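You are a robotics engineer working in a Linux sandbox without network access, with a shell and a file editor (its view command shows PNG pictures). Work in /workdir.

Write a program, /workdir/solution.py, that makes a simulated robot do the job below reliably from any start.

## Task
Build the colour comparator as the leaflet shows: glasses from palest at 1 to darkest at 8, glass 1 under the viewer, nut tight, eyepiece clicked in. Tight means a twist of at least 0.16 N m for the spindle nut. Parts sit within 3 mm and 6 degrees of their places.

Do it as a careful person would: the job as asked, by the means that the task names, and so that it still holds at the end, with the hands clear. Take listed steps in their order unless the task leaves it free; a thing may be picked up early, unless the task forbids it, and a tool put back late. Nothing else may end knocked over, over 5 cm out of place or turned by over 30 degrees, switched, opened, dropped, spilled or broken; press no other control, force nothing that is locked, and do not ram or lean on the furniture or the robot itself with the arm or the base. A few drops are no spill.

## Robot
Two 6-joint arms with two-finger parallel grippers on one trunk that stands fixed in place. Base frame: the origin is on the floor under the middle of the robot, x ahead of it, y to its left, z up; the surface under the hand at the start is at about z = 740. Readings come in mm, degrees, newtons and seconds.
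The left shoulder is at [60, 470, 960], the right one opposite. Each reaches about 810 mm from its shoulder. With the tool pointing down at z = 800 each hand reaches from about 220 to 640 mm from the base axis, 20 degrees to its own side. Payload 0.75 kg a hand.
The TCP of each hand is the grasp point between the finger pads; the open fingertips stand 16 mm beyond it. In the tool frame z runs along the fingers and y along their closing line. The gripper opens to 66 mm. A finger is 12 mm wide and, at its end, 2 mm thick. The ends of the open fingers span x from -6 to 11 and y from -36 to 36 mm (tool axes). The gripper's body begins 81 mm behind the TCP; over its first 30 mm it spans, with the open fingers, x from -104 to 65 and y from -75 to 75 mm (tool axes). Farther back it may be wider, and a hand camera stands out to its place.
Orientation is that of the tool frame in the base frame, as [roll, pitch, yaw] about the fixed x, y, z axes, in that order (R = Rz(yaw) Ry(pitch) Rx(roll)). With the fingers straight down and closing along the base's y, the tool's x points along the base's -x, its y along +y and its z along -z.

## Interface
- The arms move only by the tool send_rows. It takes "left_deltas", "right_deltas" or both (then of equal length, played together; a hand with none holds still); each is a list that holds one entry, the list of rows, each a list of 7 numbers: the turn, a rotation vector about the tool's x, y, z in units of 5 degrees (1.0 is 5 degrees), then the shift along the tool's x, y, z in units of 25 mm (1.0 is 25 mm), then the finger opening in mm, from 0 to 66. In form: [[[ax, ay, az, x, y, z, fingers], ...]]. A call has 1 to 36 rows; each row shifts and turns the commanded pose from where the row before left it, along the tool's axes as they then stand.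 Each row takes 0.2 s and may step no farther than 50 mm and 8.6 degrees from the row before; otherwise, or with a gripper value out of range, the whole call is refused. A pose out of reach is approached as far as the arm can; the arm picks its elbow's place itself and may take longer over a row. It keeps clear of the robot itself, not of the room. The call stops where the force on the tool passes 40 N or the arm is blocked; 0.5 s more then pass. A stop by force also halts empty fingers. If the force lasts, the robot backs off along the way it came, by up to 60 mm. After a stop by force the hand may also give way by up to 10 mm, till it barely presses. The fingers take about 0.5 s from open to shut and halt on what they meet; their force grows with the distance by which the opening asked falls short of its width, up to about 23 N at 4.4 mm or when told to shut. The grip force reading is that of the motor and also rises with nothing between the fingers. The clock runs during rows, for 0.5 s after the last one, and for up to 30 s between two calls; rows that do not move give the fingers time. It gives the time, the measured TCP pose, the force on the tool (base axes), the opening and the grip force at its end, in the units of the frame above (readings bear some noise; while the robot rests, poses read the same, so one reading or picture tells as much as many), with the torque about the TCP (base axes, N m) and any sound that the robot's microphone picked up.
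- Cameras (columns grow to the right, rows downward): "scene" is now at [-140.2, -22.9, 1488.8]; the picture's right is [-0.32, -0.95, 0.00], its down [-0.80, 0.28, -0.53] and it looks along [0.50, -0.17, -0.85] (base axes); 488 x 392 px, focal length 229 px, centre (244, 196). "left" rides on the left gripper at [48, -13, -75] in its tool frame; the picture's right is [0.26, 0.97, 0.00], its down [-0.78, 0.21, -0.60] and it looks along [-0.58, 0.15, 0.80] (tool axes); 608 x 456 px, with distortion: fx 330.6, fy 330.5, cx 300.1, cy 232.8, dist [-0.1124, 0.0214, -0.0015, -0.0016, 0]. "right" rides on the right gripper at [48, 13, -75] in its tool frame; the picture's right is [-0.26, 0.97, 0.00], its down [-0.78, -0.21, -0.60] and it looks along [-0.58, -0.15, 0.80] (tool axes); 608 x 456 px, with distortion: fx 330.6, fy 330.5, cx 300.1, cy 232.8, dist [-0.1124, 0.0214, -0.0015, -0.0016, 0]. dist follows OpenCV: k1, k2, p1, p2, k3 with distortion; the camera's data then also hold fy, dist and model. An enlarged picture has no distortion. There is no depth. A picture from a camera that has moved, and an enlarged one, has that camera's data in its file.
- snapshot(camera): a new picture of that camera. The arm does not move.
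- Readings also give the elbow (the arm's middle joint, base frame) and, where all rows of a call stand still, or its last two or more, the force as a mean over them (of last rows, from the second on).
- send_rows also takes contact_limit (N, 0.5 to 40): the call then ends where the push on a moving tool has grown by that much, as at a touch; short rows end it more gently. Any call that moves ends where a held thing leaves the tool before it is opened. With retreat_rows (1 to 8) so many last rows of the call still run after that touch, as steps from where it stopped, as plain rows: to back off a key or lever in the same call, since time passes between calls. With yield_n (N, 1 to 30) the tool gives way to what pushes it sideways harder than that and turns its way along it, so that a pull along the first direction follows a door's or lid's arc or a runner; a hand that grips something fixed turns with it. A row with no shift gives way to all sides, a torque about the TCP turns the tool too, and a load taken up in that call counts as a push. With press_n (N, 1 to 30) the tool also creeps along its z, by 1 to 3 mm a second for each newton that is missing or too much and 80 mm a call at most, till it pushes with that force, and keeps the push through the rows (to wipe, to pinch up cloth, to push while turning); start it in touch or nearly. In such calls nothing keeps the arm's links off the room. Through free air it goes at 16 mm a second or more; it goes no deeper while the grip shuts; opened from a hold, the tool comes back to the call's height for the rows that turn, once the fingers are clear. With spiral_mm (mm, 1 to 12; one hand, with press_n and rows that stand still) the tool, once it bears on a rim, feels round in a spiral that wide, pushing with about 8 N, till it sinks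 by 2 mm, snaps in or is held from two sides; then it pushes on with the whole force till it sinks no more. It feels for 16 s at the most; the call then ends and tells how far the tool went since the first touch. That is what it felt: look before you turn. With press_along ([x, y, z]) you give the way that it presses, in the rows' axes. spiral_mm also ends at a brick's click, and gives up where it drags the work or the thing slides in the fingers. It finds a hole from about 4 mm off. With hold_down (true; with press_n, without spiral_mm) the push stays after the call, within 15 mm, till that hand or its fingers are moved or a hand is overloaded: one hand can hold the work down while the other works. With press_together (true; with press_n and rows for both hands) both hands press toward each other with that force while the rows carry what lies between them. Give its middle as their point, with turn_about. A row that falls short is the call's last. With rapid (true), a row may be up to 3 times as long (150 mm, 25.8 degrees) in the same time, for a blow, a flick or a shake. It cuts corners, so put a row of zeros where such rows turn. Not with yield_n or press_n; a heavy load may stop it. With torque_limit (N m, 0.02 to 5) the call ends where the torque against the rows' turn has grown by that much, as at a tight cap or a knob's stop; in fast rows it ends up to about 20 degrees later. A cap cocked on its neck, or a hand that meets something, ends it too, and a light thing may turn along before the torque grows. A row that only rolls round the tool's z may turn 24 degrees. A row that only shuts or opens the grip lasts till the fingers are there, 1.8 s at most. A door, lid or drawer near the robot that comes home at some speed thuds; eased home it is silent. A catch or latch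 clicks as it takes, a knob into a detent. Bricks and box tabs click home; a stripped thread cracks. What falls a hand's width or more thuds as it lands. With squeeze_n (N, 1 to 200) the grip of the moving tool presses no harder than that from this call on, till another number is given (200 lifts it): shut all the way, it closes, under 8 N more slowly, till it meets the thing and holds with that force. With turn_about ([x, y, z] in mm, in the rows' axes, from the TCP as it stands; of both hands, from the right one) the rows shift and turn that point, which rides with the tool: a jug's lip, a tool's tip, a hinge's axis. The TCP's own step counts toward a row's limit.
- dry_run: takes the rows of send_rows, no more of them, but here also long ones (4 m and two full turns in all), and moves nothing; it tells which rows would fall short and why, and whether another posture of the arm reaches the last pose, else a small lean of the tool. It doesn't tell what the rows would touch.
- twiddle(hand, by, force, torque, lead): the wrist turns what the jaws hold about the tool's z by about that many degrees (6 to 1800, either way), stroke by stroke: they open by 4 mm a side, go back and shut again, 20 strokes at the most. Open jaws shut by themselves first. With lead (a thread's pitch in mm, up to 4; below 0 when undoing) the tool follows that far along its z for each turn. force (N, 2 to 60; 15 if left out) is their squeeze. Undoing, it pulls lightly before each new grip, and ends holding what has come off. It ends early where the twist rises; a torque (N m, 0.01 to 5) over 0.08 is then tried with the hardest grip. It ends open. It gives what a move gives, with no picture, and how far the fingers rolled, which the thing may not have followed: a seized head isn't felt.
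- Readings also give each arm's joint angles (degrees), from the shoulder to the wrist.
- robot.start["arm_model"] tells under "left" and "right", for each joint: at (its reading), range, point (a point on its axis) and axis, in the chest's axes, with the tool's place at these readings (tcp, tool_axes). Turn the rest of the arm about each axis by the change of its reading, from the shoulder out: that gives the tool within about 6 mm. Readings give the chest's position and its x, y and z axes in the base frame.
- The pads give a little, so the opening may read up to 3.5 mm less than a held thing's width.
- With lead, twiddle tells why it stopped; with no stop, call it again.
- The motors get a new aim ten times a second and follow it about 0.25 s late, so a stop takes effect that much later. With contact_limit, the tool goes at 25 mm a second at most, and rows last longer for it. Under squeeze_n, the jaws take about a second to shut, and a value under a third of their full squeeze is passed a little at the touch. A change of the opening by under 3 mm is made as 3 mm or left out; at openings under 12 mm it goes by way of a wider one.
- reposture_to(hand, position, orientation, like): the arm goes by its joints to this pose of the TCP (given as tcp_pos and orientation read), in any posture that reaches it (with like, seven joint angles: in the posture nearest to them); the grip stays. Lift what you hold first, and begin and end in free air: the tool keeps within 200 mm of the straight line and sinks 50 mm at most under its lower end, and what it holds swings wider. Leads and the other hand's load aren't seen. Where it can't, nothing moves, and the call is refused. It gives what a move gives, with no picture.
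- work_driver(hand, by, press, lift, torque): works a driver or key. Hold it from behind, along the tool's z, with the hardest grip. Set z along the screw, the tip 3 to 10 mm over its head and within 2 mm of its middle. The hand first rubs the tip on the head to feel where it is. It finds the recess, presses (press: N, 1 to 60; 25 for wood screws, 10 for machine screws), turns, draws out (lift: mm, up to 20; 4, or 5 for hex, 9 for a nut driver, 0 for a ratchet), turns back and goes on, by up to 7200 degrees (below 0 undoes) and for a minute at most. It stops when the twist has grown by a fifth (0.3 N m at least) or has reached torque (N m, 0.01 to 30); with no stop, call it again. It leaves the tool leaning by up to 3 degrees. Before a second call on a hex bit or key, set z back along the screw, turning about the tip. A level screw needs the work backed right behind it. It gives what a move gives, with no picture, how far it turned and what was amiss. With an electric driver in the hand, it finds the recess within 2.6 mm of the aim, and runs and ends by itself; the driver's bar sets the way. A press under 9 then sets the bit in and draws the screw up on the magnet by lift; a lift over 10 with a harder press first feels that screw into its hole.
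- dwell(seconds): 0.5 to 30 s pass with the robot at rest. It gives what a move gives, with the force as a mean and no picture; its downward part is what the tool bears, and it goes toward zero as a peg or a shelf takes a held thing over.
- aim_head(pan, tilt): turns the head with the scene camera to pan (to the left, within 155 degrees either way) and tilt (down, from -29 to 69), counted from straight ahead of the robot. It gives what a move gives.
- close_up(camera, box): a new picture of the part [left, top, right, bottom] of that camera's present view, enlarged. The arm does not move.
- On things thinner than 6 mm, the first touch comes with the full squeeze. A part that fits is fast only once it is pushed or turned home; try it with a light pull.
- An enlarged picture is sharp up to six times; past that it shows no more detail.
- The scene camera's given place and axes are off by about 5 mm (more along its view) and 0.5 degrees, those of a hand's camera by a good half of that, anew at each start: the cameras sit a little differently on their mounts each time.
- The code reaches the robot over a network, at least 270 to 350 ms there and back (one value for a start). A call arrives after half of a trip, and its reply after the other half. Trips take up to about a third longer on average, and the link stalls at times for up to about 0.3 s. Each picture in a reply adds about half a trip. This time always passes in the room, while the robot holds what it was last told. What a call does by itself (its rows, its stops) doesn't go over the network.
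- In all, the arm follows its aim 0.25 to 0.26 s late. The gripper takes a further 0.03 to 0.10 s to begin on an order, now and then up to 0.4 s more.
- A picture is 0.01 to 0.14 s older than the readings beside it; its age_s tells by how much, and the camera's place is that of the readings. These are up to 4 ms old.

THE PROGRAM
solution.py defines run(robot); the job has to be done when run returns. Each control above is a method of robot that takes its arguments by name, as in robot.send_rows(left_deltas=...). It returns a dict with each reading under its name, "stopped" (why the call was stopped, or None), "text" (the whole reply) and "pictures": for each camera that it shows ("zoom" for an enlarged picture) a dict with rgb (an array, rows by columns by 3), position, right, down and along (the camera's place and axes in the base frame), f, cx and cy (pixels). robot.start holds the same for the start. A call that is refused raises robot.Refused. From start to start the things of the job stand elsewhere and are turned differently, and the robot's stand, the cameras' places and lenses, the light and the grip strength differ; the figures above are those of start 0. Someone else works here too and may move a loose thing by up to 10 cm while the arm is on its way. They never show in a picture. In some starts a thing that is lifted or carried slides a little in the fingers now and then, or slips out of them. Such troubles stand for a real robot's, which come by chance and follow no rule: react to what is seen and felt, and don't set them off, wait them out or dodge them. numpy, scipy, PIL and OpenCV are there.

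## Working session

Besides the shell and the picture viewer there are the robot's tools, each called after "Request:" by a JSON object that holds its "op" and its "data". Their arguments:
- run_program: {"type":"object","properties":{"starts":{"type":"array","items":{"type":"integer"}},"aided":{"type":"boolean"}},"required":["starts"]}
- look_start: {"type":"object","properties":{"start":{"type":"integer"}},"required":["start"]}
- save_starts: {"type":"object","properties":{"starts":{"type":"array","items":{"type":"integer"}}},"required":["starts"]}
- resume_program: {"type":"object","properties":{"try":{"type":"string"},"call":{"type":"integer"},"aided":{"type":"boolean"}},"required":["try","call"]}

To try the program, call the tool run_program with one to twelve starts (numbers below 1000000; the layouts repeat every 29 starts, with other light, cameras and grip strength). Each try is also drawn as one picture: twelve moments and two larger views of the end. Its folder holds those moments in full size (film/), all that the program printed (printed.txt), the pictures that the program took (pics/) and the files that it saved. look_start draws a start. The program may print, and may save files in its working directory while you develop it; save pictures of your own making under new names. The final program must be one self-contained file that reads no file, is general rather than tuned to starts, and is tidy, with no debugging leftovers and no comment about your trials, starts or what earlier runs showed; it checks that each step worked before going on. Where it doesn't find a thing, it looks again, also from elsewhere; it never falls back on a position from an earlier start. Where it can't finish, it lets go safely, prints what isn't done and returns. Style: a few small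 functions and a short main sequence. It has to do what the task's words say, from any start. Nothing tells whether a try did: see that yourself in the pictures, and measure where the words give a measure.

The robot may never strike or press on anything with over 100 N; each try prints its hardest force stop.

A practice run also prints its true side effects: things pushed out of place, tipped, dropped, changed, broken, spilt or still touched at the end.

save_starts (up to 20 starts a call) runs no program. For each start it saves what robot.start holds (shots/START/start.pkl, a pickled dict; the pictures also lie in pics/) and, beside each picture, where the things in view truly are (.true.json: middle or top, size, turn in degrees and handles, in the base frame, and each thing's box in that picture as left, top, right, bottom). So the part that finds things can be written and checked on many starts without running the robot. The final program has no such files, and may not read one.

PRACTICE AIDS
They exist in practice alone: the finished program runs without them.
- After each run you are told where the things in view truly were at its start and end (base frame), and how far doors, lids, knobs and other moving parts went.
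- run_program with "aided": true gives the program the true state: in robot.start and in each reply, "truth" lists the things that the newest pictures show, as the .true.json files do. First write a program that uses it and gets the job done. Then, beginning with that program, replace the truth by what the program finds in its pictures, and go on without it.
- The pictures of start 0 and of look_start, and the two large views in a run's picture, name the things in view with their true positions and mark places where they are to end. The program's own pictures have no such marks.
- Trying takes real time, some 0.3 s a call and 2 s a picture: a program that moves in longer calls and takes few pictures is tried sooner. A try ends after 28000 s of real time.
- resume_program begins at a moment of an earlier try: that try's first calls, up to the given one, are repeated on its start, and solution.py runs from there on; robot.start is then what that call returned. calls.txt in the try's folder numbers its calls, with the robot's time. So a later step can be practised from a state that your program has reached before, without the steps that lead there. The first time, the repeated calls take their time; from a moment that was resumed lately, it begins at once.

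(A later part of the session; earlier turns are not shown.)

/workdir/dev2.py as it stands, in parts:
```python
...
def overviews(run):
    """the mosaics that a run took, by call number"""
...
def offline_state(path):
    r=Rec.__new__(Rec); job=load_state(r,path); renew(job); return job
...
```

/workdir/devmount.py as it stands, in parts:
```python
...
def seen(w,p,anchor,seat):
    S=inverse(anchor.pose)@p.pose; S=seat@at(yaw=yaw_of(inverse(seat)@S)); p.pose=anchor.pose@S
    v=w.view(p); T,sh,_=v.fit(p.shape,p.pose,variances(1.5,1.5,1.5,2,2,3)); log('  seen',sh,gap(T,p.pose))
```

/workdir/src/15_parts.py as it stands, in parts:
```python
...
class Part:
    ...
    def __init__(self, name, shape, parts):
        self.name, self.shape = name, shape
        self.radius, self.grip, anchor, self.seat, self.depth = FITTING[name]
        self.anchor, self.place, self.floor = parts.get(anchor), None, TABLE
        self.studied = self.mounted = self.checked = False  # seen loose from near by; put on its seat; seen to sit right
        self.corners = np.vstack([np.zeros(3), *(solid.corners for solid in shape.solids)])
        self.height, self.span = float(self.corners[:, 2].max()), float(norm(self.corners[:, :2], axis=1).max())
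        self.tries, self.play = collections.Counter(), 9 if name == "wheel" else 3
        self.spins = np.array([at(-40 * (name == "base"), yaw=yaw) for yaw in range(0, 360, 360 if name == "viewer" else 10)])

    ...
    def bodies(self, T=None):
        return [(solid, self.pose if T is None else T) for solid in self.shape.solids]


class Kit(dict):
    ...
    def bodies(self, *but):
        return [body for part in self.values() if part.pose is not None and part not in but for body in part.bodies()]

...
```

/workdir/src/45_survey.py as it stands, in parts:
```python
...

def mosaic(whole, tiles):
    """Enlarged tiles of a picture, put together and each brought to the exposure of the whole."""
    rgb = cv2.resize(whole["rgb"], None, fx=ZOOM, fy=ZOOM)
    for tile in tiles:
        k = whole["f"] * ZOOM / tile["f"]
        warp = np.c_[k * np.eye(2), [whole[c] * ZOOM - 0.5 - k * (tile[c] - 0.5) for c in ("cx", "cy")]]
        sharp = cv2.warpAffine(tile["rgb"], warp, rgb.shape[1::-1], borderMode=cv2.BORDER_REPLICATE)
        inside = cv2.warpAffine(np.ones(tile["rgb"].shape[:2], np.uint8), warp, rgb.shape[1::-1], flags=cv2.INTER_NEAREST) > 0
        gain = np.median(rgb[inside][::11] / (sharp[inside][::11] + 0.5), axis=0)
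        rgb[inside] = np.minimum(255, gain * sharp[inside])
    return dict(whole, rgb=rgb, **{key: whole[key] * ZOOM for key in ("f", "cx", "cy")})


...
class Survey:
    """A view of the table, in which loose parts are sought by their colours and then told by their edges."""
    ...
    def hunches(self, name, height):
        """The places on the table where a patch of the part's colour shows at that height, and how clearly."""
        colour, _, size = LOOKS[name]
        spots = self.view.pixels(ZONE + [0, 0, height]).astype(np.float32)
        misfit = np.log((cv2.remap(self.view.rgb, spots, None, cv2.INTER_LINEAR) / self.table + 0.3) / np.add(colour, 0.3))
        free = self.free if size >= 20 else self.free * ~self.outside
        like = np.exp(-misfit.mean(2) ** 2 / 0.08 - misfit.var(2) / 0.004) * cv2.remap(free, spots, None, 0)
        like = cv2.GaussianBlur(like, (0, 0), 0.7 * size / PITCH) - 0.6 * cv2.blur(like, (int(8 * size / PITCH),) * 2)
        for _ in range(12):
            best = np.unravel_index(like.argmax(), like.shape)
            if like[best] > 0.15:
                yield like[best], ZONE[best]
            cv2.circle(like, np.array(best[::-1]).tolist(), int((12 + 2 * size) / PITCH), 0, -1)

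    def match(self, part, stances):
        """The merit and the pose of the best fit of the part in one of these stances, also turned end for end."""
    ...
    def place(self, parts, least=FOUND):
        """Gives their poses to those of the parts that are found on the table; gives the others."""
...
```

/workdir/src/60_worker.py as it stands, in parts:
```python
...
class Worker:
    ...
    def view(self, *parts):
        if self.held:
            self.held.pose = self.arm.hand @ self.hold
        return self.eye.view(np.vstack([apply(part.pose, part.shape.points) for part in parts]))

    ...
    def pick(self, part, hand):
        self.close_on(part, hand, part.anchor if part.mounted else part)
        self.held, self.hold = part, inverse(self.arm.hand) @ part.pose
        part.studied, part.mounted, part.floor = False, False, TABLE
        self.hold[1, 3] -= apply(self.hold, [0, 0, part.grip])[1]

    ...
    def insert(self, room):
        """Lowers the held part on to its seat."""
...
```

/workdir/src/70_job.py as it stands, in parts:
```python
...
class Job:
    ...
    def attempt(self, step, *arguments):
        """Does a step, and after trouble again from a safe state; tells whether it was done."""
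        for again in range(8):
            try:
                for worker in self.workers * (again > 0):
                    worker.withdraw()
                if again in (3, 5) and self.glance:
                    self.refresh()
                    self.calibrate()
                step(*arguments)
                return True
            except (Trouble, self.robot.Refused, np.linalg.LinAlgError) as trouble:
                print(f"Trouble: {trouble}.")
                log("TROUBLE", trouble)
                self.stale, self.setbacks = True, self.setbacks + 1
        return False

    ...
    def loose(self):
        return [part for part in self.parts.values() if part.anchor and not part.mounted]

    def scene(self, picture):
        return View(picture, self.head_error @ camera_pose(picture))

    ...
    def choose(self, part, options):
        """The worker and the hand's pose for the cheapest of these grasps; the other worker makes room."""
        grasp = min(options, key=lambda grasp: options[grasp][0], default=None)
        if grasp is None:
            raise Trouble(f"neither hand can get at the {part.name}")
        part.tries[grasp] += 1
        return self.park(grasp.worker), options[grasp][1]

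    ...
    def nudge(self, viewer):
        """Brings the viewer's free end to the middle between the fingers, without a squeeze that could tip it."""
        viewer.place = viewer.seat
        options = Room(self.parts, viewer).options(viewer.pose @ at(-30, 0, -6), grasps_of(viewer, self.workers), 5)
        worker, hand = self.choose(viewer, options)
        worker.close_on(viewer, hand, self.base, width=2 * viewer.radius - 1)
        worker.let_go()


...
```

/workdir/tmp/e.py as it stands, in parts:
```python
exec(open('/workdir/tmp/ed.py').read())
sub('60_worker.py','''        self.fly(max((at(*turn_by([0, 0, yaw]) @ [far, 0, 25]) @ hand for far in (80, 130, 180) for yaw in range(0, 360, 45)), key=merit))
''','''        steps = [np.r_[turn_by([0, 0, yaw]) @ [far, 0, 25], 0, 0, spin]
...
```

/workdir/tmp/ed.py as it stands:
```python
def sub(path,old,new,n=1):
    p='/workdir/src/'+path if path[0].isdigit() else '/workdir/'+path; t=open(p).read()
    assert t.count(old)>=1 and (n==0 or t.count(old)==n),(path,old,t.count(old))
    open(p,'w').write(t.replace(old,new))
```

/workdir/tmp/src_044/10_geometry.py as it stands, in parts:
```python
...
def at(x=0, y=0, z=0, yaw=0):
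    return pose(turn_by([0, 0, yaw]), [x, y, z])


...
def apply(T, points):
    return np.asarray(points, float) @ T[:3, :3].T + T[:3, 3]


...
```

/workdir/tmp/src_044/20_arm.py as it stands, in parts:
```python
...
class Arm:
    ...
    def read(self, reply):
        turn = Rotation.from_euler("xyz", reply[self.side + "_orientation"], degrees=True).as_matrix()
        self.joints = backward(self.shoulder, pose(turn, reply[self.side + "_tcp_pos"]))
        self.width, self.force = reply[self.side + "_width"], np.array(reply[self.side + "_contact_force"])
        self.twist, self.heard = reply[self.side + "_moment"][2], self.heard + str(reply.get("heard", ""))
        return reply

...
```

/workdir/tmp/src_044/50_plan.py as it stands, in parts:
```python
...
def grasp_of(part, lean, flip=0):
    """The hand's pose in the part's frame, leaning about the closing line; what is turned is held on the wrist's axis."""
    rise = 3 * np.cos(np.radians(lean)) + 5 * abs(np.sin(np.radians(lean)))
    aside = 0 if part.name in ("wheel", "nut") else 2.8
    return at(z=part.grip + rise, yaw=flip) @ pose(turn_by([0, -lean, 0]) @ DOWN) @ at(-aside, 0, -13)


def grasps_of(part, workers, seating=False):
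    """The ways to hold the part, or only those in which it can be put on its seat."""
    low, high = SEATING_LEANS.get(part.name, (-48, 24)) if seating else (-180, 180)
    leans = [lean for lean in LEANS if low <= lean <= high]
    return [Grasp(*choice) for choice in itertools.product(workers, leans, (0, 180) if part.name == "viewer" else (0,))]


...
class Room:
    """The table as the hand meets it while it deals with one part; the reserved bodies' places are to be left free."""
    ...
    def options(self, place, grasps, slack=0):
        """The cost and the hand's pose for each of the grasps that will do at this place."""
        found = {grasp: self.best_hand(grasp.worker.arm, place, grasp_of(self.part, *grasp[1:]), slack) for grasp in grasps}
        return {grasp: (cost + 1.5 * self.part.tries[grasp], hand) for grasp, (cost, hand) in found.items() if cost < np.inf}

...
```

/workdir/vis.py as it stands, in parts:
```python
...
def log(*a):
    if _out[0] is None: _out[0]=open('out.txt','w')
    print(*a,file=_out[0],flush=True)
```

```bash
cd /workdir && cat > tmp/a.py <<'E'
import glob,re,collections,numpy as np
best=collections.defaultdict(list); mer=collections.defaultdict(list)
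for r in sorted(glob.glob('/workdir/runs/04[0345]_start*')+glob.glob('/workdir/runs/039_start*')):
    cur=[]
    for l in open(r+'/out.txt'):
        m=re.match(r'       (\w+) ([-\d.]+) ([-\d.]+) ([-\d.]+) \[(.*)\] (\d+) ',l)
        if m: cur.append((float(m[2])+float(m[3])+.5*float(m[4]),float(m[4]),int(m[6]),m[5])); continue
        m=re.match(r'   find (\w+) (\S+) ([-\d.]+)',l)
        if m:
            if m[2]=='740':
                c=max(cur) if cur else (0,0,0,'')
                best[m[1]].append((c[1],float(m[3]),c[2],r[-11:],np.array(c[3].split(),float).round().tolist()[:2]))
            cur=[]
for n,v in best.items():
    v=sorted(v); seen=set(); low=[]
    for x in v:
        if x[3] not in seen: seen.add(x[3]); low.append(x)
    print(n,len(v),'median %.2f'%np.median([x[0] for x in v]),low[:4])
E
python - < tmp/a.py
```

```text
base 329 median 0.68 [(0.22, 0.29, 0, '039_start30', [695.0, -172.0]), (0.38, 0.33, 0, '039_start22', [762.0, -37.0]), (0.48, 0.34, 0, '039_start41', [467.0, -13.0]), (0.49, 0.45, 0, '039_start28', [520.0, -22.0])]
wheel 202 median 0.45 [(0.41, 0.79, 0, '040_start38', [622.0, 348.0]), (0.41, 0.8, 0, '043_start67', [623.0, 346.0]), (0.42, 0.8, 0, '040_start46', [556.0, 387.0]), (0.42, 0.8, 0, '045_start68', [600.0, 291.0])]
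viewer 307 median 0.74 [(0, 0.0, 0, '044_start28', []), (0.66, 0.74, 0, '044_start40', [399.0, -337.0]), (0.68, 0.82, 0, '044_start56', [367.0, -574.0]), (0.68, 0.83, 0, '043_start56', [368.0, -574.0])]
cell 278 median 0.62 [(0.26, 0.6, 0, '043_start59', [283.0, 38.0]), (0.28, 0.63, 0, '044_start29', [315.0, -115.0]), (0.29, 0.63, 0, '039_start29', [315.0, -115.0]), (0.3, 0.63, 0, '045_start87', [316.0, -115.0])]
shield 285 median 0.70 [(0.61, 0.76, 0, '039_start43', [340.0, -434.0]), (0.61, 0.88, 0, '045_start64', [457.0, -343.0]), (0.63, 0.9, 0, '045_start86', [360.0, -198.0]), (0.64, 0.76, 0, '039_start28', [363.0, -195.0])]
cover 249 median 0.53 [(0.48, 0.77, 0, '043_start51', [547.0, -426.0]), (0.48, 0.78, 0, '043_start53', [637.0, -305.0]), (0.49, 0.78, 0, '043_start54', [563.0, -268.0]), (0.49, 0.79, 0, '039_start22', [444.0, -462.0])]
eyepiece 317 median 0.68 [(0, 0.0, 0, '040_start42', []), (0.49, 0.69, 0, '044_start28', [506.0, -140.0]), (0.51, 0.8, 0, '040_start33', [391.0, -240.0]), (0.53, 0.73, 88, '044_start29', [390.0, -540.0])]
nut 357 median 0.49 [(0, 0.0, 0, '040_start38', []), (0.32, 0.67, 0, '044_start56', [369.0, -393.0]), (0.34, 0.71, 0, '044_start54', [386.0, -205.0]), (0.41, 0.67, 0, '043_start56', [449.0, -371.0])]
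filter 200 median 0.81 [(0.64, 0.83, 0, '040_start33', [625.0, 47.0]), (0.68, 0.82, 0, '045_start62', [625.0, 41.0]), (0.7, 0.82, 0, '045_start66', [428.0, -420.0]), (0.71, 0.84, 0, '039_start41', [424.0, -253.0])]
white 205 median 0.75 [(0.6, 0.83, 0, '040_start35', [442.0, 350.0]), (0.67, 0.85, 0, '039_start18', [356.0, 143.0]), (0.69, 0.82, 0, '045_start86', [306.0, 32.0]), (0.69, 0.83, 0, '040_start44', [635.0, 168.0])]
cream 208 median 0.78 [(0.64, 0.83, 0, '040_start35', [499.0, 69.0]), (0.64, 0.83, 0, '040_start46', [415.0, 152.0]), (0.74, 0.84, 0, '043_start53', [593.0, 332.0]), (0.74, 0.84, 0, '045_start61', [566.0, 111.0])]
yellow 212 median 0.63 [(0.4, 0.77, 0, '043_start53', [500.0, 99.0]), (0.4, 0.82, 0, '040_start33', [394.0, 77.0]), (0.41, 0.75, 0, '044_start40', [394.0, 480.0]), (0.42, 0.78, 0, '039_start25', [348.0, 291.0])]
gold 226 median 0.80 [(0, 0.0, 0, '043_start50', []), (0.17, 0.52, 88, '045_start79', [234.0, 357.0]), (0.17, 0.71, 0, '044_start50', [233.0, 353.0]), (0.57, 0.77, 0, '044_start28', [275.0, -151.0])]
orange 229 median 0.80 [(0.54, 0.75, 0, '043_start57', [232.0, -55.0]), (0.57, 0.75, 0, '044_start28', [235.0, -53.0]), (0.59, 0.78, 0, '039_start28', [235.0, -53.0]), (0.59, 0.8, 0, '045_start86', [233.0, -56.0])]
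red 235 median 0.81 [(0.48, 0.79, 0, '040_start36', [600.0, -81.0]), (0.51, 0.81, 0, '044_start36', [600.0, -81.0]), (0.54, 0.82, 0, '045_start65', [603.0, -75.0]), (0.58, 0.81, 0, '043_start55', [619.0, 139.0])]
brown 239 median 0.79 [(0.49, 0.78, 0, '044_start40', [636.0, 78.0]), (0.56, 0.79, 0, '040_start40', [636.0, 78.0]), (0.63, 0.81, 0, '043_start55', [629.0, 202.0]), (0.73, 0.81, 0, '039_start25', [380.0, 89.0])]
black 243 median 0.78 [(0.6, 0.81, 0, '045_start65', [602.0, 55.0]), (0.64, 0.84, 0, '040_start36', [600.0, 49.0]), (0.64, 0.85, 0, '044_start36', [600.0, 49.0]), (0.67, 0.83, 0, '043_start53', [530.0, -314.0])]
```

```bash
cd /workdir && cat > tmp/a.py <<'E'
exec(open('/workdir/tmp/ed.py').read())
sub('45_survey.py','''        misfit = np.log((cv2.remap(self.view.rgb, spots, None, cv2.INTER_LINEAR) / self.table + 0.3) / np.add(colour, 0.3))
        free = self.free if size >= 20 else self.free * ~self.outside
        like = np.exp(-misfit.mean(2) ** 2 / 0.08 - misfit.var(2) / 0.004) * cv2.remap(free, spots, None, 0)
''','''        seen = cv2.remap(self.view.rgb, spots, None, cv2.INTER_LINEAR) / self.table + 0.3
        misfits = np.log([seen / np.add(colour, 0.3 - sheen) for sheen in (0, SHEEN)[:1 + (name in GLASSES[2:6])]])
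        free = cv2.remap(self.free if size >= 20 else self.free * ~self.outside, spots, None, 0)
        like = np.exp(-misfits.mean(3) ** 2 / 0.08 - misfits.var(3) / 0.004).max(0) * free
''')
sub('45_survey.py','''

def mosaic(''','''SHEEN = 0.16  # the grey that a strongly coloured glass lacks where it mirrors something dark


def mosaic(''')
E
python - < tmp/a.py && cat > tmp/st.py <<'E'
import sys; sys.path.insert(0,'/workdir')
from dev2 import *
import vis,time
cv2.setNumThreads(1)
out=[]; vis.log=lambda *a: out.append(' '.join(map(str,a)))
runs=sorted(glob.glob('/workdir/runs/045_start*')+glob.glob('/workdir/runs/043_start*')+glob.glob('/workdir/runs/040_start*'),key=lambda r:r[-2:] not in('79','50'))[int(sys.argv[1])::2]
t0=time.time()
for r in runs:
    if time.time()-t0>150: break
    try:
        ov=overviews(os.path.basename(r)); m=ov[list(ov)[2]](); res=[]
    except Exception as e: print(r,'skip',repr(e)[:50]); continue
    for sheen in (0,0.16):
        vis.SHEEN=sheen; job=offline_state(r+'/state_get_bearings.pkl'); loose=job.loose(); out.clear()
        miss=Survey(job.scene(m),job.parts.bodies(*loose)).place(loose)
        res.append(({p.name:p.pose for p in loose if p.pose is not None},{l.split()[1]:float(l.split()[3]) for l in out if l.startswith('   find')}))
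    (a,ma),(b,mb)=res
    print(r[-11:],[(n,ma[n],mb[n]) for n in GLASSES[2:6] if abs(ma[n]-mb[n])>0.04],'DIFF',[n for n in ma if (n in a)!=(n in b) or n in a and norm(gap(a[n],b[n])[:5])>2],flush=True)
E
(OMP_NUM_THREADS=1 timeout 280 python - 0 < tmp/st.py > tmp/st0.txt 2>&1 & OMP_NUM_THREADS=1 timeout 280 python - 1 < tmp/st.py > tmp/st1.txt 2>&1; wait); cat tmp/st0.txt tmp/st1.txt | head -60
```

```text
045_start79 [('gold', 0.52, 0.74)] DIFF ['gold']
045_start63 [] DIFF []
045_start66 [] DIFF []
045_start61 [] DIFF []
045_start86 [] DIFF []
045_start65 [] DIFF []
045_start47 [] DIFF []
043_start59 [] DIFF []
043_start60 [] DIFF []
043_start51 [] DIFF []
043_start55 [] DIFF []
043_start57 [] DIFF []
040_start35 [] DIFF []
040_start48 [] DIFF []
040_start42 [] DIFF []
040_start33 [] DIFF []
040_start36 [] DIFF []
040_start44 [] DIFF []
043_start50 [('gold', 0.52, 0.8)] DIFF ['gold']
045_start62 [] DIFF []
045_start64 [] DIFF []
045_start68 [] DIFF []
045_start87 [] DIFF []
045_start88 [] DIFF []
043_start56 [] DIFF []
043_start52 [] DIFF []
043_start53 [] DIFF []
043_start67 [] DIFF []
043_start54 [] DIFF []
043_start58 [] DIFF []
040_start46 [] DIFF []
040_start49 [] DIFF []
040_start40 [] DIFF []
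040_start38 [] DIFF []
040_start45 [] DIFF []
040_start31 [] DIFF []
```

```bash
cd /workdir && for s in 86 61 47 63 68 87 88 62 64 65 66; do echo "== $s"; sed -n '/STEP mount_viewer/,$p' runs/045_start$s/out.txt | grep -E "seat viewer|truth viewer|NUDGE|TIP|TROUBLE|NORMAL|route viewer" | sed -E 's/  seat viewer/S/; s/   truth viewer .* yaw/T/; s/ \[8[0-9. ,]*\]$//; s/  route viewer/R/; s/cost.*//; s/TROUBLE/!/' | tr '\n' '|' | tr -s ' ' | cut -c1-1100; echo; done
```

```text
== 86
R right (0, 0) |R right (-24, 180) |! stopped in row 7 (right hand): the held thing left the tool; the commanded pose is now the measured one|R right (24, 0) |S [ 0.94 -0.54 -1.74] tilt 0.7 yaw 1.6|T 7.0 tilt 0|S [ 0.32 1.48 -1.76] tilt 0.9 yaw 3.8|S [ 0.78 -0.11 -1.06] tilt 1.2 yaw 1.2|T 6.0 tilt 0|NORMAL JOB DONE 818|NUDGE 0|S [ 0.78 -0.34 -2.04] tilt 0.5 yaw 1.9|T 7.0 tilt 0|NUDGE 1|S [ 0.68 0.37 -0.91] tilt 1.2 yaw 1.1|T 6.0 tilt 0|TIP 28|! test tip|S [-6.79 -0.69 -2.37] tilt 29.6 yaw 4.5|S [-6.07 -1.05 -1.54] tilt 26.9 yaw 5.9|S [-7.34 -1.18 -1.73] tilt 29.2 yaw 4.8|S [-7.48 -1.77 -1.42] tilt 30.8 yaw 4.1|R right (24, 0) |! the base is not where it was|R right (-24, 180) |S [-0.12 -0.53 0.17] tilt 6.2 yaw 0.1|S [-0.1 -0.92 0.16] tilt 5.7 yaw 0.5|S [-0.59 -0.76 0.58] tilt 5.1 yaw 0.5|S [0.21 0.72 0.13] tilt 5.3 yaw 0.5|! the viewer does not sit right|R right (-48, 180) |S [ 0.25 -0.93 -0.78] tilt 0.5 yaw 0.5|S [ 0. 2.16 -0.98] tilt 0.4 yaw 0.6|T 6.0 tilt 0|

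== 61
R right (-12, 180) |S [-0.14 1.54 0.71] tilt 5.9 yaw -0.7|S [-0.75 2.17 -0.13] tilt 6.0 yaw -0.7|S [-1.09 2.16 -0.7 ] tilt 5.7 yaw -0.5|S [-1.14 1.8 0.4 ] tilt 6.2 yaw -0.7|! the viewer does not sit right|R right (0, 180) |S [-0.01 0.97 0.69] tilt 5.9 yaw 0.2|S [-0.86 1.63 -0.38] tilt 6.0 yaw 0.1|S [-1.12 1.47 -0.82] tilt 5.8 yaw 0.5|S [-1.34 1.12 0.16] tilt 6.4 yaw 0.2|! the viewer does not sit right|R right (12, 180) |S [0.2 1.57 0.78] tilt 6.7 yaw 0.1|S [-1.02 2.07 0.09] tilt 6.9 yaw 0.1|S [-1.27 2.12 -0.35] tilt 6.6 yaw 0.4|S [-1.42 1.81 0.54] tilt 7.3 yaw -0.1|! the viewer does not sit right|R right (-12, 0) |S [ 0.19 -0.74 -0.95] tilt 0.6 yaw -0.1|T -72.0 tilt 0|S [ 0.4 -0.35 -0.82] tilt 0.9 yaw 0.1|T -71.0 tilt 0|NORMAL JOB DONE 985|NUDGE 0|S [ 0.4 0.4 -1.41] tilt 0.8 yaw -0.1|T -72.0 tilt 0|NUDGE 1|S [ 0.42 0.75 -0.95] tilt 0.7 yaw -1.1|T -73.0 tilt 0|TIP 28|! test tip|S [-7.54 0.3 -1.52] tilt 30.2 yaw -1.8|S [-8.03 1.18 -2.05] tilt 29.8 yaw -2.1|S [-8.54 1.68 -3.23] tilt 30.0 yaw -1.6|S [-8.44 1.11 -1.79] tilt 30.5 yaw -1.9|R right (-24, 0) |S [ 0.51 -0.66 -1.18] tilt 0.6 ya

== 47
R right (0, 180) |S [-0.33 0.75 -0.37] tilt 0.2 yaw -0.9|T -63.0 tilt 0|S [-0.51 1.41 -0.91] tilt 0.8 yaw -1.6|T -64.0 tilt 0|NORMAL JOB DONE 1033|NUDGE 0|S [-0.42 1.05 -1.23] tilt 1.4 yaw -0.8|T -63.0 tilt 0|NUDGE 1|S [-2.38 0.63 -1.85] tilt 1.1 yaw 0.9|T -61.0 tilt 0|TIP 12|! test tip|S [-0.21 0.56 1. ] tilt 14.7 yaw 0.2|S [-0.3 1.6 0.3] tilt 14.8 yaw 0.3|S [-0.16 0.61 0.39] tilt 15.0 yaw 0.5|S [-0.22 0.95 0.43] tilt 14.7 yaw 0.4|R right (24, 180) |S [-0.21 0.1 -0.45] tilt 0.7 yaw 0.1|S [-2.7 0.62 -1.23] tilt 1.4 yaw 0.4|T -62.0 tilt 0|

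== 63
R right (0, 180) |S [ 0.55 -0.3 -0.68] tilt 0.7 yaw 0.3|T -82.0 tilt 0|S [ 0.55 -0.4 -0.64] tilt 0.7 yaw 0.6|T -82.0 tilt 0|NORMAL JOB DONE 863|NUDGE 0|S [ 0.46 1.26 -1.01] tilt 0.7 yaw -0.8|T -84.0 tilt 0|NUDGE 1|S [ 0.15 -0.74 -1. ] tilt 0.2 yaw 0.5|T -82.0 tilt 0|TIP 28|! test tip|S [-7.75 0.74 -1.55] tilt 30.2 yaw 0.6|S [-8.12 1.5 -1.84] tilt 29.9 yaw 0.5|S [-8.72 2.08 -2.55] tilt 30.4 yaw 0.7|S [-8.7 1.62 -1.99] tilt 30.7 yaw 0.6|R right (24, 180) |S [ 0.26 0.25 -0.93] tilt 0.4 yaw -0.3|S [ 0.36 0.17 -0.88] tilt 0.3 yaw -0.2|T -83.0 tilt 0|

== 68
R right (0, 180) |S [ 0.88 -0.45 -0.43] tilt 0.3 yaw 0.3|T -83.0 tilt 0|S [ 0.04 -1.15 -0.27] tilt 1.3 yaw 1.4|T -82.0 tilt 0|NORMAL JOB DONE 878|NUDGE 0|S [-0.37 0.63 -0.9 ] tilt 1.3 yaw -0.3|T -84.0 tilt 0|NUDGE 1|S [ 0.22 0.44 -1.04] tilt 0.7 yaw 0.1|T -83.0 tilt 0|TIP 12|! test tip|S [-0.18 -0.13 1.33] tilt 18.8 yaw 3.6|S [-0.86 0.8 0.7 ] tilt 18.2 yaw 3.8|S [-0.82 0.51 0.68] tilt 18.1 yaw 4.3|S [-0.68 0.38 0.85] tilt 18.1 yaw 4.2|R right (24, 180) |S [ 0.16 -0.27 -0.71] tilt 0.5 yaw 0.4|S [ 0.33 -0.45 -0.9 ] tilt 1.4 yaw 0.4|T -83.0 tilt 0|

== 87
R right (0, 180) |S [ 0.14 -1.14 -0.57] tilt 0.5 yaw 1.3|T -89.0 tilt 0|S [-0.62 -1.3 -0.76] tilt 0.6 yaw 1.9|T -88.0 tilt 0|NORMAL JOB DONE 728|NUDGE 0|S [-1.07 0.89 -1.17] tilt 0.5 yaw -0.2|T -90.0 tilt 0|NUDGE 1|S [-0.02 0.93 -1.2 ] tilt 0.6 yaw 0.2|T -90.0 tilt 0|TIP 28|! test tip|S [-7.64 0.14 -1.44] tilt 29.9 yaw 0.6|S [-8.22 0.74 -1.8 ] tilt 29.8 yaw 0.1|S [-8.27 0.57 -1.91] tilt 30.4 yaw 0.4|S [-7.91 -0.04 -0.73] tilt 30.3 yaw 0.5|R right (24, 180) |S [ 0.07 -0.38 -0.77] tilt 0.4 yaw 0.4|S [ 0.65 -0. -1.48] tilt 0.6 yaw 0.6|T -90.0 tilt 0|

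== 88
R right (24, 0) |S [ 0.18 -0.52 -0.76] tilt 0.3 yaw 0.2|T 71.0 tilt 0|S [ 0.25 -1.03 -1.04] tilt 0.2 yaw 0.7|T 72.0 tilt 0|NORMAL JOB DONE 719|NUDGE 0|S [-0.41 -0.42 -1.21] tilt 0.3 yaw -0.1|T 71.0 tilt 0|NUDGE 1|S [ 0.48 -0.32 -0.71] tilt 0.5 yaw 0.5|T 72.0 tilt 0|TIP 12|! test tip|S [-6.99 -1.15 -0.97] tilt 30.0 yaw 2.9|S [-7.82 -2.41 -1.87] tilt 29.9 yaw 2.6|S [-7.66 -1.95 -1.67] tilt 30.0 yaw 2.7|S [-7.89 -2.42 -2.56] tilt 29.9 yaw 2.5|R left (-36, 0) |S [ 0.74 -0.25 -1.02] tilt 0.6 yaw -0.3|S [ 0.39 -0.44 -1. ] tilt 1.0 yaw -0.1|T 71.0 tilt 0|

== 62
R right (-12, 180) |! stopped in row 1 (right hand): the held thing left the tool; the commanded pose is now the measured one|R right (0, 180) |S [ 0.42 -0.62 -0.84] tilt 0.6 yaw 0.8|T -77.0 tilt 0|S [ 0.38 -2.17 -0.42] tilt 1.4 yaw 2.6|S [ 0.48 -0.96 -0.97] tilt 0.1 yaw 0.6|T -78.0 tilt 0|NORMAL JOB DONE 785|NUDGE 0|S [ 0.31 0.56 -0.87] tilt 0.8 yaw -0.3|T -79.0 tilt 0|NUDGE 1|S [ 0.54 0.04 -0.98] tilt 0.2 yaw -0.2|T -78.0 tilt 0|TIP 28|! test tip|S [-7.5 0.53 -1.56] tilt 30.2 yaw -1.7|S [-7.94 1.81 -2.06] tilt 29.9 yaw -1.9|S [-8.61 1.79 -2.46] tilt 30.3 yaw -1.5|S [-8.34 1.38 -2.26] tilt 30.7 yaw -1.8|R right (-24, 0) |S [ 0.38 0.48 -1.07] tilt 1.0 yaw -0.0|S [ 0.2 0.37 -0.88] tilt 0.2 yaw 0.0|T -78.0 tilt 0|

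== 64
R right (0, 180) |S [ 0.65 -0.35 -0.58] tilt 0.5 yaw 0.1|T -77.0 tilt 0|S [ 0.5 -1.42 -0.47] tilt 1.2 yaw 1.6|T -75.0 tilt 0|NORMAL JOB DONE 814|NUDGE 0|S [ 0.23 0.58 -0.69] tilt 0.7 yaw -0.7|T -78.0 tilt 0|NUDGE 1|S [ 0.53 -0.03 -1.05] tilt 0.2 yaw -0.1|T -77.0 tilt 0|TIP 28|! test tip|S [-7.61 -0.22 -1.39] tilt 30.0 yaw 0.4|S [-8.21 1.39 -2.32] tilt 29.9 yaw 0.2|S [-8.71 1.06 -2.41] tilt 30.2 yaw 0.8|S [-8.69 0.93 -2.28] tilt 30.6 yaw 0.5|R right (24, 180) |S [ 0.2 -0.41 -1.12] tilt 0.5 yaw 0.4|S [ 0.29 -0.57 -1.14] tilt 0.4 yaw 0.3|T -76.0 tilt 0|

== 65
R right (0, 180) |S [ 0.83 -0.32 -0.51] tilt 0.5 yaw -0.0|T -73.0 tilt 0|S [ 0.42 0.88 -1.03] tilt 0.3 yaw -0.8|T -73.0 tilt 0|NORMAL JOB DONE 750|NUDGE 0|S [ 0.27 0.4 -1.68] tilt 0.3 yaw -0.2|T -73.0 tilt 0|NUDGE 1|S [ 0.31 -0.32 -0.95] tilt 1.4 yaw 0.1|T -73.0 tilt 0|TIP 12|! test tip|S [-1.42 -0.11 1.11] tilt 21.2 yaw 0.8|S [-2.07 0.78 0.45] tilt 19.7 yaw 1.4|S [-2.33 0.73 0.08] tilt 18.9 yaw 2.3|S [-2.07 0.7 0.03] tilt 19.3 yaw 2.1|R right (24, 180) |S [ 0.75 -0.03 -1.41] tilt 0.4 yaw 0.2|S [ 0.27 -0.32 -0.85] tilt 1.5 yaw 0.4|T -72.0 tilt 0|

== 66
R right (0, 180) |S [-0.06 0.25 -0.33] tilt 0.3 yaw -0.2|T 180.0 tilt 0|S [0.8 1.81 0.03] tilt 1.4 yaw -2.8|S [ 0.09 -0.13 -0.77] tilt 0.9 yaw 0.7|T -180.0 tilt 0|NORMAL JOB DONE 945|NUDGE 0|S [ 0.3 0.56 -0.89] tilt 1.2 yaw -0.1|T 180.0 tilt 0|NUDGE 1|S [-0.57 0.22 -0.68] tilt 0.9 yaw 0.2|T 180.0 tilt 0|TIP 28|! test tip|S [-8.25 -1.95 -1.6 ] tilt 30.4 yaw 1.6|S [-7.37 -1.32 -0.81] tilt 30.1 yaw 1.7|S [-7.88 -1.5 -1.04] tilt 30.3 yaw 1.4|S [-7.56 -1.6 -0.82] tilt 30.4 yaw 1.4|R right (-24, 0) |S [ 0.45 0.19 -0.6 ] tilt 0.5 yaw -1.1|S [ 0.23 0.18 -1.05] tilt 0.9 yaw -0.7|T 179.0 tilt 0|
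```

```bash
cd /workdir && for s in 86 63 62 66; do echo "== $s"; grep -B7 -A3 -E "left the tool|not in the fingers" runs/045_start$s/out.txt | grep -v "^       [a-z]" | grep -v "^TROUBLE stopped" | cut -c1-135; done | head -90; sed -n '/STEP mount_viewer/,/TROUBLE/p' runs/045_start61/out.txt | cut -c1-120 | sed -n 8,30p
```

```text
== 86
     lower 35.2 [ 2.45  0.86  2.42  0.7  -1.36 -0.3 ] [3.2 1.6 5.2]
     lower 25.200000000000003 [ 1.02  0.14 -0.55  0.36 -0.65 -0.4 ] [-0.8 -0.5  3.3]
     lower 8 [-0.38 -0.06  0.61 -0.07  0.14  0.13] [-5.  -3.3  4.4]
     lower 3 [0.06 0.71 1.71 0.03 0.05 0.18] [-0.5 -2.5  5. ]
     lower 0.3 [ 0.1   1.29 -0.38  0.03  0.04  0.27] [-1.4 -1.7  4.9]
  fit103 shield   share 0.38 n 147 inn [ 0.6 -0.1 -1.1  0.8 -1.   0.3] sd [1.5 1.5 1.  1.2 1.2 1.4] 0.5s
  fit104 shield   share 0.39 n 146 inn [ 0.2 -0.6 -0.4 -0.6  0.2  0.4] sd [6.3 6.3 4.  5.8 5.7 2.8] 0.6s
TROUBLE the shield is not in the fingers
  fit105 shield   share 0.39 n 146 inn [ 1.  -0.5 -0.2 -0.5 -0.4  0.7] sd [1.7 1.2 1.  1.  1.4 1.4] 0.2s
  fit106 shield   share 0.40 n 146 inn [ 1.  -0.6 -0.2 -0.6 -0.1  0.9] sd [7.6 4.6 4.  4.2 7.  2.8] 0.2s
     lower 12 [ 1.48  0.43  4.1   0.5  -0.99  0.17] [4.8 2.9 7.8]
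--
  route viewer right (-24, 180) cost 0.6 + 1.5 None
  fit117 viewer   share 0.85 n 172 inn [-1.4 -1.  -0.5  0.1 -0.1  0.1] sd [4.5 4.3 1.3 0.5 0.5 3. ] 0.1s
     lower 33.0 [0.33 1.32 0.1  0.39 0.04 0.01] [2.1 2.4 4.6]
     lower 23.0 [-1.02 -0.57 -1.48 -0.37  0.43 -0.24] [-0.6 -0.8  5.1]
     lower 8 [-0.98 -0.92  0.65 -0.5   0.33 -0.27] [-1.2 -2.7  3.8]
     lower 3 [ 0.41  0.19  0.19 -0.21  0.17  0.15] [-0.9  0.7  4.5]
     lower 0.3 [ 0.26  0.15 -0.77 -0.31  0.11  0.14] [0. 0. 5.]
   [692] send_rows STOPPED: stopped in row 7 (right hand): the held thing left the tool; the commanded pose is now the measured one
== 63
  route cover right (0, 0) cost 0.0 + 0.0 None
  fit087 cover    share 0.92 n 177 inn [ 0.9 -0.6 -0.8 -0.   0.2 -0. ] sd [4.2 4.1 1.5 0.4 0.4 3. ] 0.1s
     lower 26.299999999999997 [ 0.73  0.61 -0.45  0.17 -0.45  0.02] [4.2 0.3 4.9]
     lower 16.299999999999997 [ 0.57  0.76  1.22  0.21 -0.44 -0.01] [4.4 1.7 3.2]
     lower 8 [ 0.93  0.45  1.31 -0.24 -0.55  0.05] [ 3.8 -0.1  3.5]
     lower 3 [ 0.48  0.55  0.39 -0.2  -0.54  0.1 ] [ 3.5 -0.1  4.2]
     lower 0.3 [-1.11  0.23 -2.02 -0.38 -0.08  0.11] [-0.4 -0.2  4.3]
   [522] send_rows STOPPED: stopped in row 7 (right hand): the held thing left the tool; the commanded pose is now the measured one
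== 62
  route viewer right (-12, 180) cost 0.2 + 0.2 None
  fit111 viewer   share 0.87 n 162 inn [-0.3 -1.7 -0.5 -0.4  0.  -0.8] sd [5.1 4.3 1.6 0.5 0.5 3. ] 0.1s
     lower 33.0 [ 1.22  0.92  1.17  0.23 -0.64 -0.13] [-0.7  1.   4.7]
     lower 23.0 [-0.85 -1.15  0.05  0.07 -0.18 -0.06] [0.8 1.2 5.5]
     lower 8 [-1.89 -1.95 -0.15 -0.12  0.47 -0.13] [-6.5 -2.9  5.1]
     lower 3 [ 0.77 -0.56 -0.22  0.2  -0.1  -0.11] [-2.2 -0.4  3.7]
     lower 0.3 [-0.41 -0.05 -0.2   0.37  0.3   0.1 ] [-6.3 -2.5  4.7]
   [675] send_rows STOPPED: stopped in row 1 (right hand): the held thing left the tool; the commanded pose is now the measured one
== 66
  route cell right (0, 0) cost 0.0 + 0.0 None
  fit111 cell     share 0.85 n 177 inn [ 0.1 -0.8  0.5  0.1  0.  -0. ] sd [5.8 4.1 2.7 0.8 0.9 3.1] 0.1s
     lower 33.5 [-3.06  0.47 -1.84 -0.05 -1.7   0.23] [10.4 -0.7 -3.8]
     lower 23.5 [-0.65  0.56 -1.59 -0.04 -2.    0.22] [-1.3  1.   4.1]
     lower 8 [-1.65  0.33 -1.61 -0.12 -0.71  0.02] [-5.7  0.   3.3]
     lower 3 [-0.15  0.53 -0.83 -0.12 -0.81  0.02] [-1.9  0.1  4.3]
     lower 0.3 [ 0.65  0.53 -0.55 -0.12 -0.91  0.02] [-0.9  0.6  6.3]
   [756] send_rows STOPPED: stopped in row 6 (right hand): the held thing left the tool; the commanded pose is now the measured one
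     lower 3 [-0.28 -0.89 -0.56  0.44  0.22  0.01] [-3.4  0.3  6. ]
     lower 0.3 [-0.02  0.06 -0.67  0.76  0.16 -0.4 ] [-3.5  0.   4.8]
  fit117 base     share 0.95 n 175 inn [-0.1  4.1  2.2  0.4 -0.2 -0.1] sd [4.7 4.7 2.4 0.4 0.4 3. ] 0.4s
  fit118 viewer   share 0.79 n 147 inn [ 1.3  0.5 -0.2 -0.4  0.  -0.4] sd [0.6 1.2 1.  1.4 0.8 1.5] 0.5s
  fit119 viewer   share 0.78 n 147 inn [ 1.3  0.5 -0.2 -0.4  0.  -0.4] sd [1.5 4.2 4.  7.6 2.7 2.9] 0.5s
  fit120 base     share 1.00 n 29 inn [ 0.4  0.  -0.3 -0.  -0.   0. ] sd [1.8 2.  2.6 0.4 0.4 0.3] 0.3s
     lower 12 [ 0.47  0.23  2.42  0.48 -0.58  0.2 ] [14.9 18.8 -1.8]
     lower 8 [ 0.26 -0.18  2.13  0.43 -0.4  -0.12] [2.3 3.1 2.1]
     lower 5 [-0.15 -0.78  0.66  0.16 -0.16 -0.06] [-7.5 -8.4  0.1]
     lower 2.5 [ 0.25 -0.58  0.77  0.04 -0.09 -0.08] [-6.2 -7.4  0.4]
     lower 0.5 [ 0.05 -0.18 -0.63  0.09  0.13 -0.1 ] [ -9.7 -12.6   0.3]
     lower 3 [ 0.64  0.02  2.15  0.21  0.06 -0.08] [-1.4 -0.2  4.1]
     lower 0.5 [ 1.34 -0.09  2.95  0.26 -0.13 -0.24] [2.7 2.6 6.5]
     lower -1.5 [ 0.93 -1.19  2.28 -0.03  0.2  -0.11] [0.6 1.7 6.4]
     lower 3 [ 0.92 -1.2   1.36  0.11  0.45 -0.04] [-4.  -3.9  6.1]
     lower 0.5 [ 0.61 -0.9   1.44  0.28  0.6  -0.15] [-1.  -2.8  5.3]
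     lower -1.5 [ 0.7  -0.9   3.14  0.28  0.6  -0.15] [-0.8 -1.5 11.7]
     lower -1.5 [ 1.36 -0.52  2.96  0.85  1.17 -0.31] [-13.7 -17.2   7.9]
  fit121 base     share 0.97 n 100 inn [ 0.9 -1.5  1.8  0.   0.   0. ] sd [4.3 4.3 1.7 0.4 0.4 3. ] 0.3s
  fit122 viewer   share 0.84 n 154 inn [ 1.4  0.6  0.7 -5.8 -0.9 -0.7] sd [1.5 1.5 3.  2.5 2.5 3. ] 0.5s
  seat viewer [-0.14  1.54  0.71] tilt 5.9 yaw -0.7
  fit123 base     share 0.75 n 277 inn [-0.3 -0.  -0.4  0.1 -0.   0.1] sd [5.3 5.2 5.  0.5 0.5 3. ] 0.6s
  fit124 viewer   share 0.83 n 248 inn [ 1.8  1.4 -0.1 -5.9 -1.3 -0.8] sd [1.5 1.5 3.  2.5 2.5 3. ] 0.6s
```

```bash
cd /workdir && cat > tmp/a.py <<'E'
exec(open('/workdir/tmp/ed.py').read())
sub('15_parts.py','''        self.tries, self.play = collections.Counter(), 9 if name == "wheel" else 3
''','''        self.handle = 16 if name == "viewer" else 0  # the viewer is held toward its post, where it needs the most push
        self.tries, self.play = collections.Counter(), 9 if name == "wheel" else 3
''')
sub('50_plan.py','''at(z=part.grip + rise, yaw=flip)''','''at(part.handle, 0, part.grip + rise, flip)''')
sub('60_worker.py','''apply(self.hold, [0, 0, part.grip])[1]''','''apply(self.hold, [part.handle, 0, part.grip])[1]''')
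sub('70_job.py','''        options = Room(self.parts, viewer).options(viewer.pose @ at(-30, 0, -6), grasps_of(viewer, self.workers), 5)
        worker, hand = self.choose(viewer, options)
''','''        free_end = viewer.pose @ at(-30 - viewer.handle, 0, -6)
        worker, hand = self.choose(viewer, Room(self.parts, viewer).options(free_end, grasps_of(viewer, self.workers), 5))
''')
sub('70_job.py','for again in range(8):','for again in range(12):')
sub('70_job.py','if again in (3, 5) and self.glance:','if again in (3, 6, 9) and self.glance:')
E
python - < tmp/a.py && grep -n "^def at" -A4 src/10_geometry.py && sed -n 120,225p src/50_plan.py && python build.py && python lint.py; (timeout 250 python mock.py 5 0.01 2>&1 | tail -2) & (timeout 250 python mock.py 3 2>&1 | tail -2); wait; grep "route viewer" tmp/mock5.txt tmp/mock3.txt
```

```text
10:def at(x=0, y=0, z=0, yaw=0):
11-    return pose(turn_by([0, 0, yaw]), [x, y, z])
12-
13-
14-def inverse(T):
def route(room, workers, ends):
    """The first leg of the cheapest way to where ends are the costs of putting the part; with no ends, to any free place.

    Gives the grasp, the hand's pose for the pick and, unless that is the last leg, where to leave the part; or None."""
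    part, grasps = room.part, grasps_of(room.part, workers)
    picks, onward = room.picks(workers), {grasp: (cost, None) for grasp, (cost, _) in ends.items()}
    if picks and min((picks[grasp][0] + onward[grasp][0] for grasp in picks.keys() & onward.keys()), default=np.inf) > RELAY + 1:
        stops = [(place, room.options(place, grasps)) for place in room.free_places()]
        for place, stop in stops * 2:
            rests = [cost + onward[grasp][0] for grasp, (cost, _) in stop.items() if grasp in onward]
            rest = min(rests, default=np.inf) if ends else 0
            for grasp, (cost, _) in stop.items():
                total = RELAY + norm((place - part.pose)[:2, 3]) / 200 + cost + rest
                if total < onward.get(grasp, [np.inf])[0]:
                    onward[grasp] = total, place
    grasp = min((grasp for grasp in picks if grasp in onward), key=lambda grasp: picks[grasp][0] + onward[grasp][0], default=None)
    if grasp is None:
        return None
    log("  route", part.name, grasp.worker.arm.side, grasp[1:], "cost %.1f + %.1f" % (picks[grasp][0], onward[grasp][0]), None if onward[grasp][1] is None else (onward[grasp][1][:3, 3].round(), round(tilt_of(onward[grasp][1]))))
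    return grasp, picks[grasp][1], onward[grasp][1]


def towed(base, shift):
    """The poses through which the base goes when it is pulled by its spindle; its far end trails."""
    way, step = [base.pose], np.r_[shift, 0] / 5
    for _ in range(5):
        turn = np.degrees(np.cross(-40 * way[-1][:3, 0], step)[2] / (85 ** 2 + 40 ** 2))
        way.append(at(*step) @ way[-1] @ at(-40, yaw=turn) @ at(40))
    return np.array(way)


def beside(base, points):
    """How far the points lie from the base's block when it has that pose."""
    return norm(np.maximum(np.abs(apply(inverse(base), points)[:, :2]) - [105, 66], 0), axis=1)


def in_the_way(parts, way):
    """The loose parts to which the base would come too near on this way."""
    margins = np.linspace(8, 18 + 0.1 * norm((way[-1] - way[0])[:2, 3]), len(way))

    def distances(part):
        rim = apply(part.pose, part.corners) if part.name != "viewer" else apply(part.pose, part.shape.points)
        return np.array([beside(T, rim).min() for T in way])

    near = {part: distances(part) for part in parts.values() if part.anchor and norm((part.pose - way[-1])[:2, 3]) < 330}
    return [part for part, distance in near.items() if np.any(distance < np.minimum(margins, distance[0] - 3))]


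def on_base(part):
    return on_base(part.anchor) @ part.seat if part.anchor else np.eye(4)


def shut_in(parts, workers, place):
    """The loose parts near the base at which no hand will safely get when their turn comes, with the base at that place."""
    order, found = list(parts.values()), []
    for k, part in enumerate(order):
        if part.anchor and norm((part.pose - place)[:2, 3]) < 300:
            built = [body for other in order[:k] for x in (0, 8) for body in other.bodies(at(x) @ place @ on_base(other))]
            room = Room(parts, part, built + [body for other in order[k + 1:] for body in other.bodies()])
            if not room.options(at(4) @ part.pose, grasps_of(part, workers)):
                found.append(part)
    return found


def seating_costs(parts, workers, places):
    """How hard it is for the arms to bring the parts to their seats, for each of these places of the base."""
    middle = np.array([spot for spot in itertools.product(range(330, 531, 20), range(-160, 161, 20), [TABLE])
                       if all(norm((spot - worker.arm.shoulder)[:2]) < 700 for worker in workers)
                       and parts.margin(np.array([spot])) > 68])
    costs, order, rooms = 0, list(parts.values())[1:], np.array([beside(place, middle) for place in places])
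    for k, part in enumerate(order):
        crowd = sum(norm((other.pose[:3, 3] - middle)[:, :2], axis=1) < part.span + other.span + 20 for other in order[k + 1:])
        handover, options = RELAY + np.min(8 * crowd + 100 * (rooms < part.span + 35), axis=1), []
        for worker, lean, flip in grasps_of(part, workers, seating=True):
            if lean in (0, -24, -48, 24 * (part.name == "viewer")):
                hands = places[:, None] @ on_base(part) @ part.spins[::3] @ grasp_of(part, lean, flip)
                far = norm((part.pose[:3, 3] - worker.arm.shoulder)[:2]) > 720
                options.append(effort(worker.arm, hands, part.depth + 30).min(1) + handover * far)
        costs += np.min(options, axis=0) * (1 if part.name in ("nut", "viewer", "eyepiece") else 0.4)
    return costs


def best_tow(parts, workers, toll):
    """The shift of the base that makes the job easiest, if that is worth the toll, and the parts that have to make way for it."""
    shifts = np.array(list(itertools.product(range(0, -181, -20), range(-160, 161, 20))))
    ways, moved = np.array([towed(parts["base"], shift) for shift in shifts]), shifts.any(1)
    costs = seating_costs(parts, workers, np.array([at(12 * far) @ way[-1] for way, far in zip(ways, moved)]))
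    costs += toll * moved + norm(shifts, axis=1) / 50 + [3 * len(in_the_way(parts, way)) for way in ways]
    feet = [apply(way[-1], parts["base"].shape.solids[0].corners) for way in ways]
    costs[[far and (foot[:, 0].min() < 265 or parts.margin(foot) < 5) for foot, far in zip(feet, moved)]] = np.inf
    stuck = functools.cache(lambda part: part.tries["aside"] > 1 or not Room(parts, part).picks(workers))
    best = np.inf, None, None
    for k in np.argsort(costs):
        if costs[k] < best[0]:
            near = in_the_way(parts, ways[k])
            shut = [part for part in shut_in(parts, workers, ways[k, -1]) if part not in near]
            cost = costs[k] + 3 * len(shut) + 50 * sum(map(stuck, near + shut))
            best = min(best, (cost, shifts[k], [part for part in near + shut if not stuck(part)]), key=lambda plan: plan[0])
    if best[1] is None:
        raise Trouble("the base cannot be brought within reach")
    log("  tow", best[1], "cost %.1f, staying %.1f" % (best[0], costs[~moved][0]), [part.name for part in best[2]])
    return best[1:]
1759 lines
over 130: []
The colour comparator is built.
3 calls 687 clock 1238 cpu 13
The colour comparator is built.
5 calls 1057 clock 1994 cpu 26
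tmp/mock5.txt:  route viewer right (0, 180) cost 0.2 + 0.1 None
tmp/mock5.txt:  route viewer right (-12, 180) cost 0.2 + 0.2 None
tmp/mock3.txt:  route viewer right (-12, 180) cost 0.2 + 0.2 None
```

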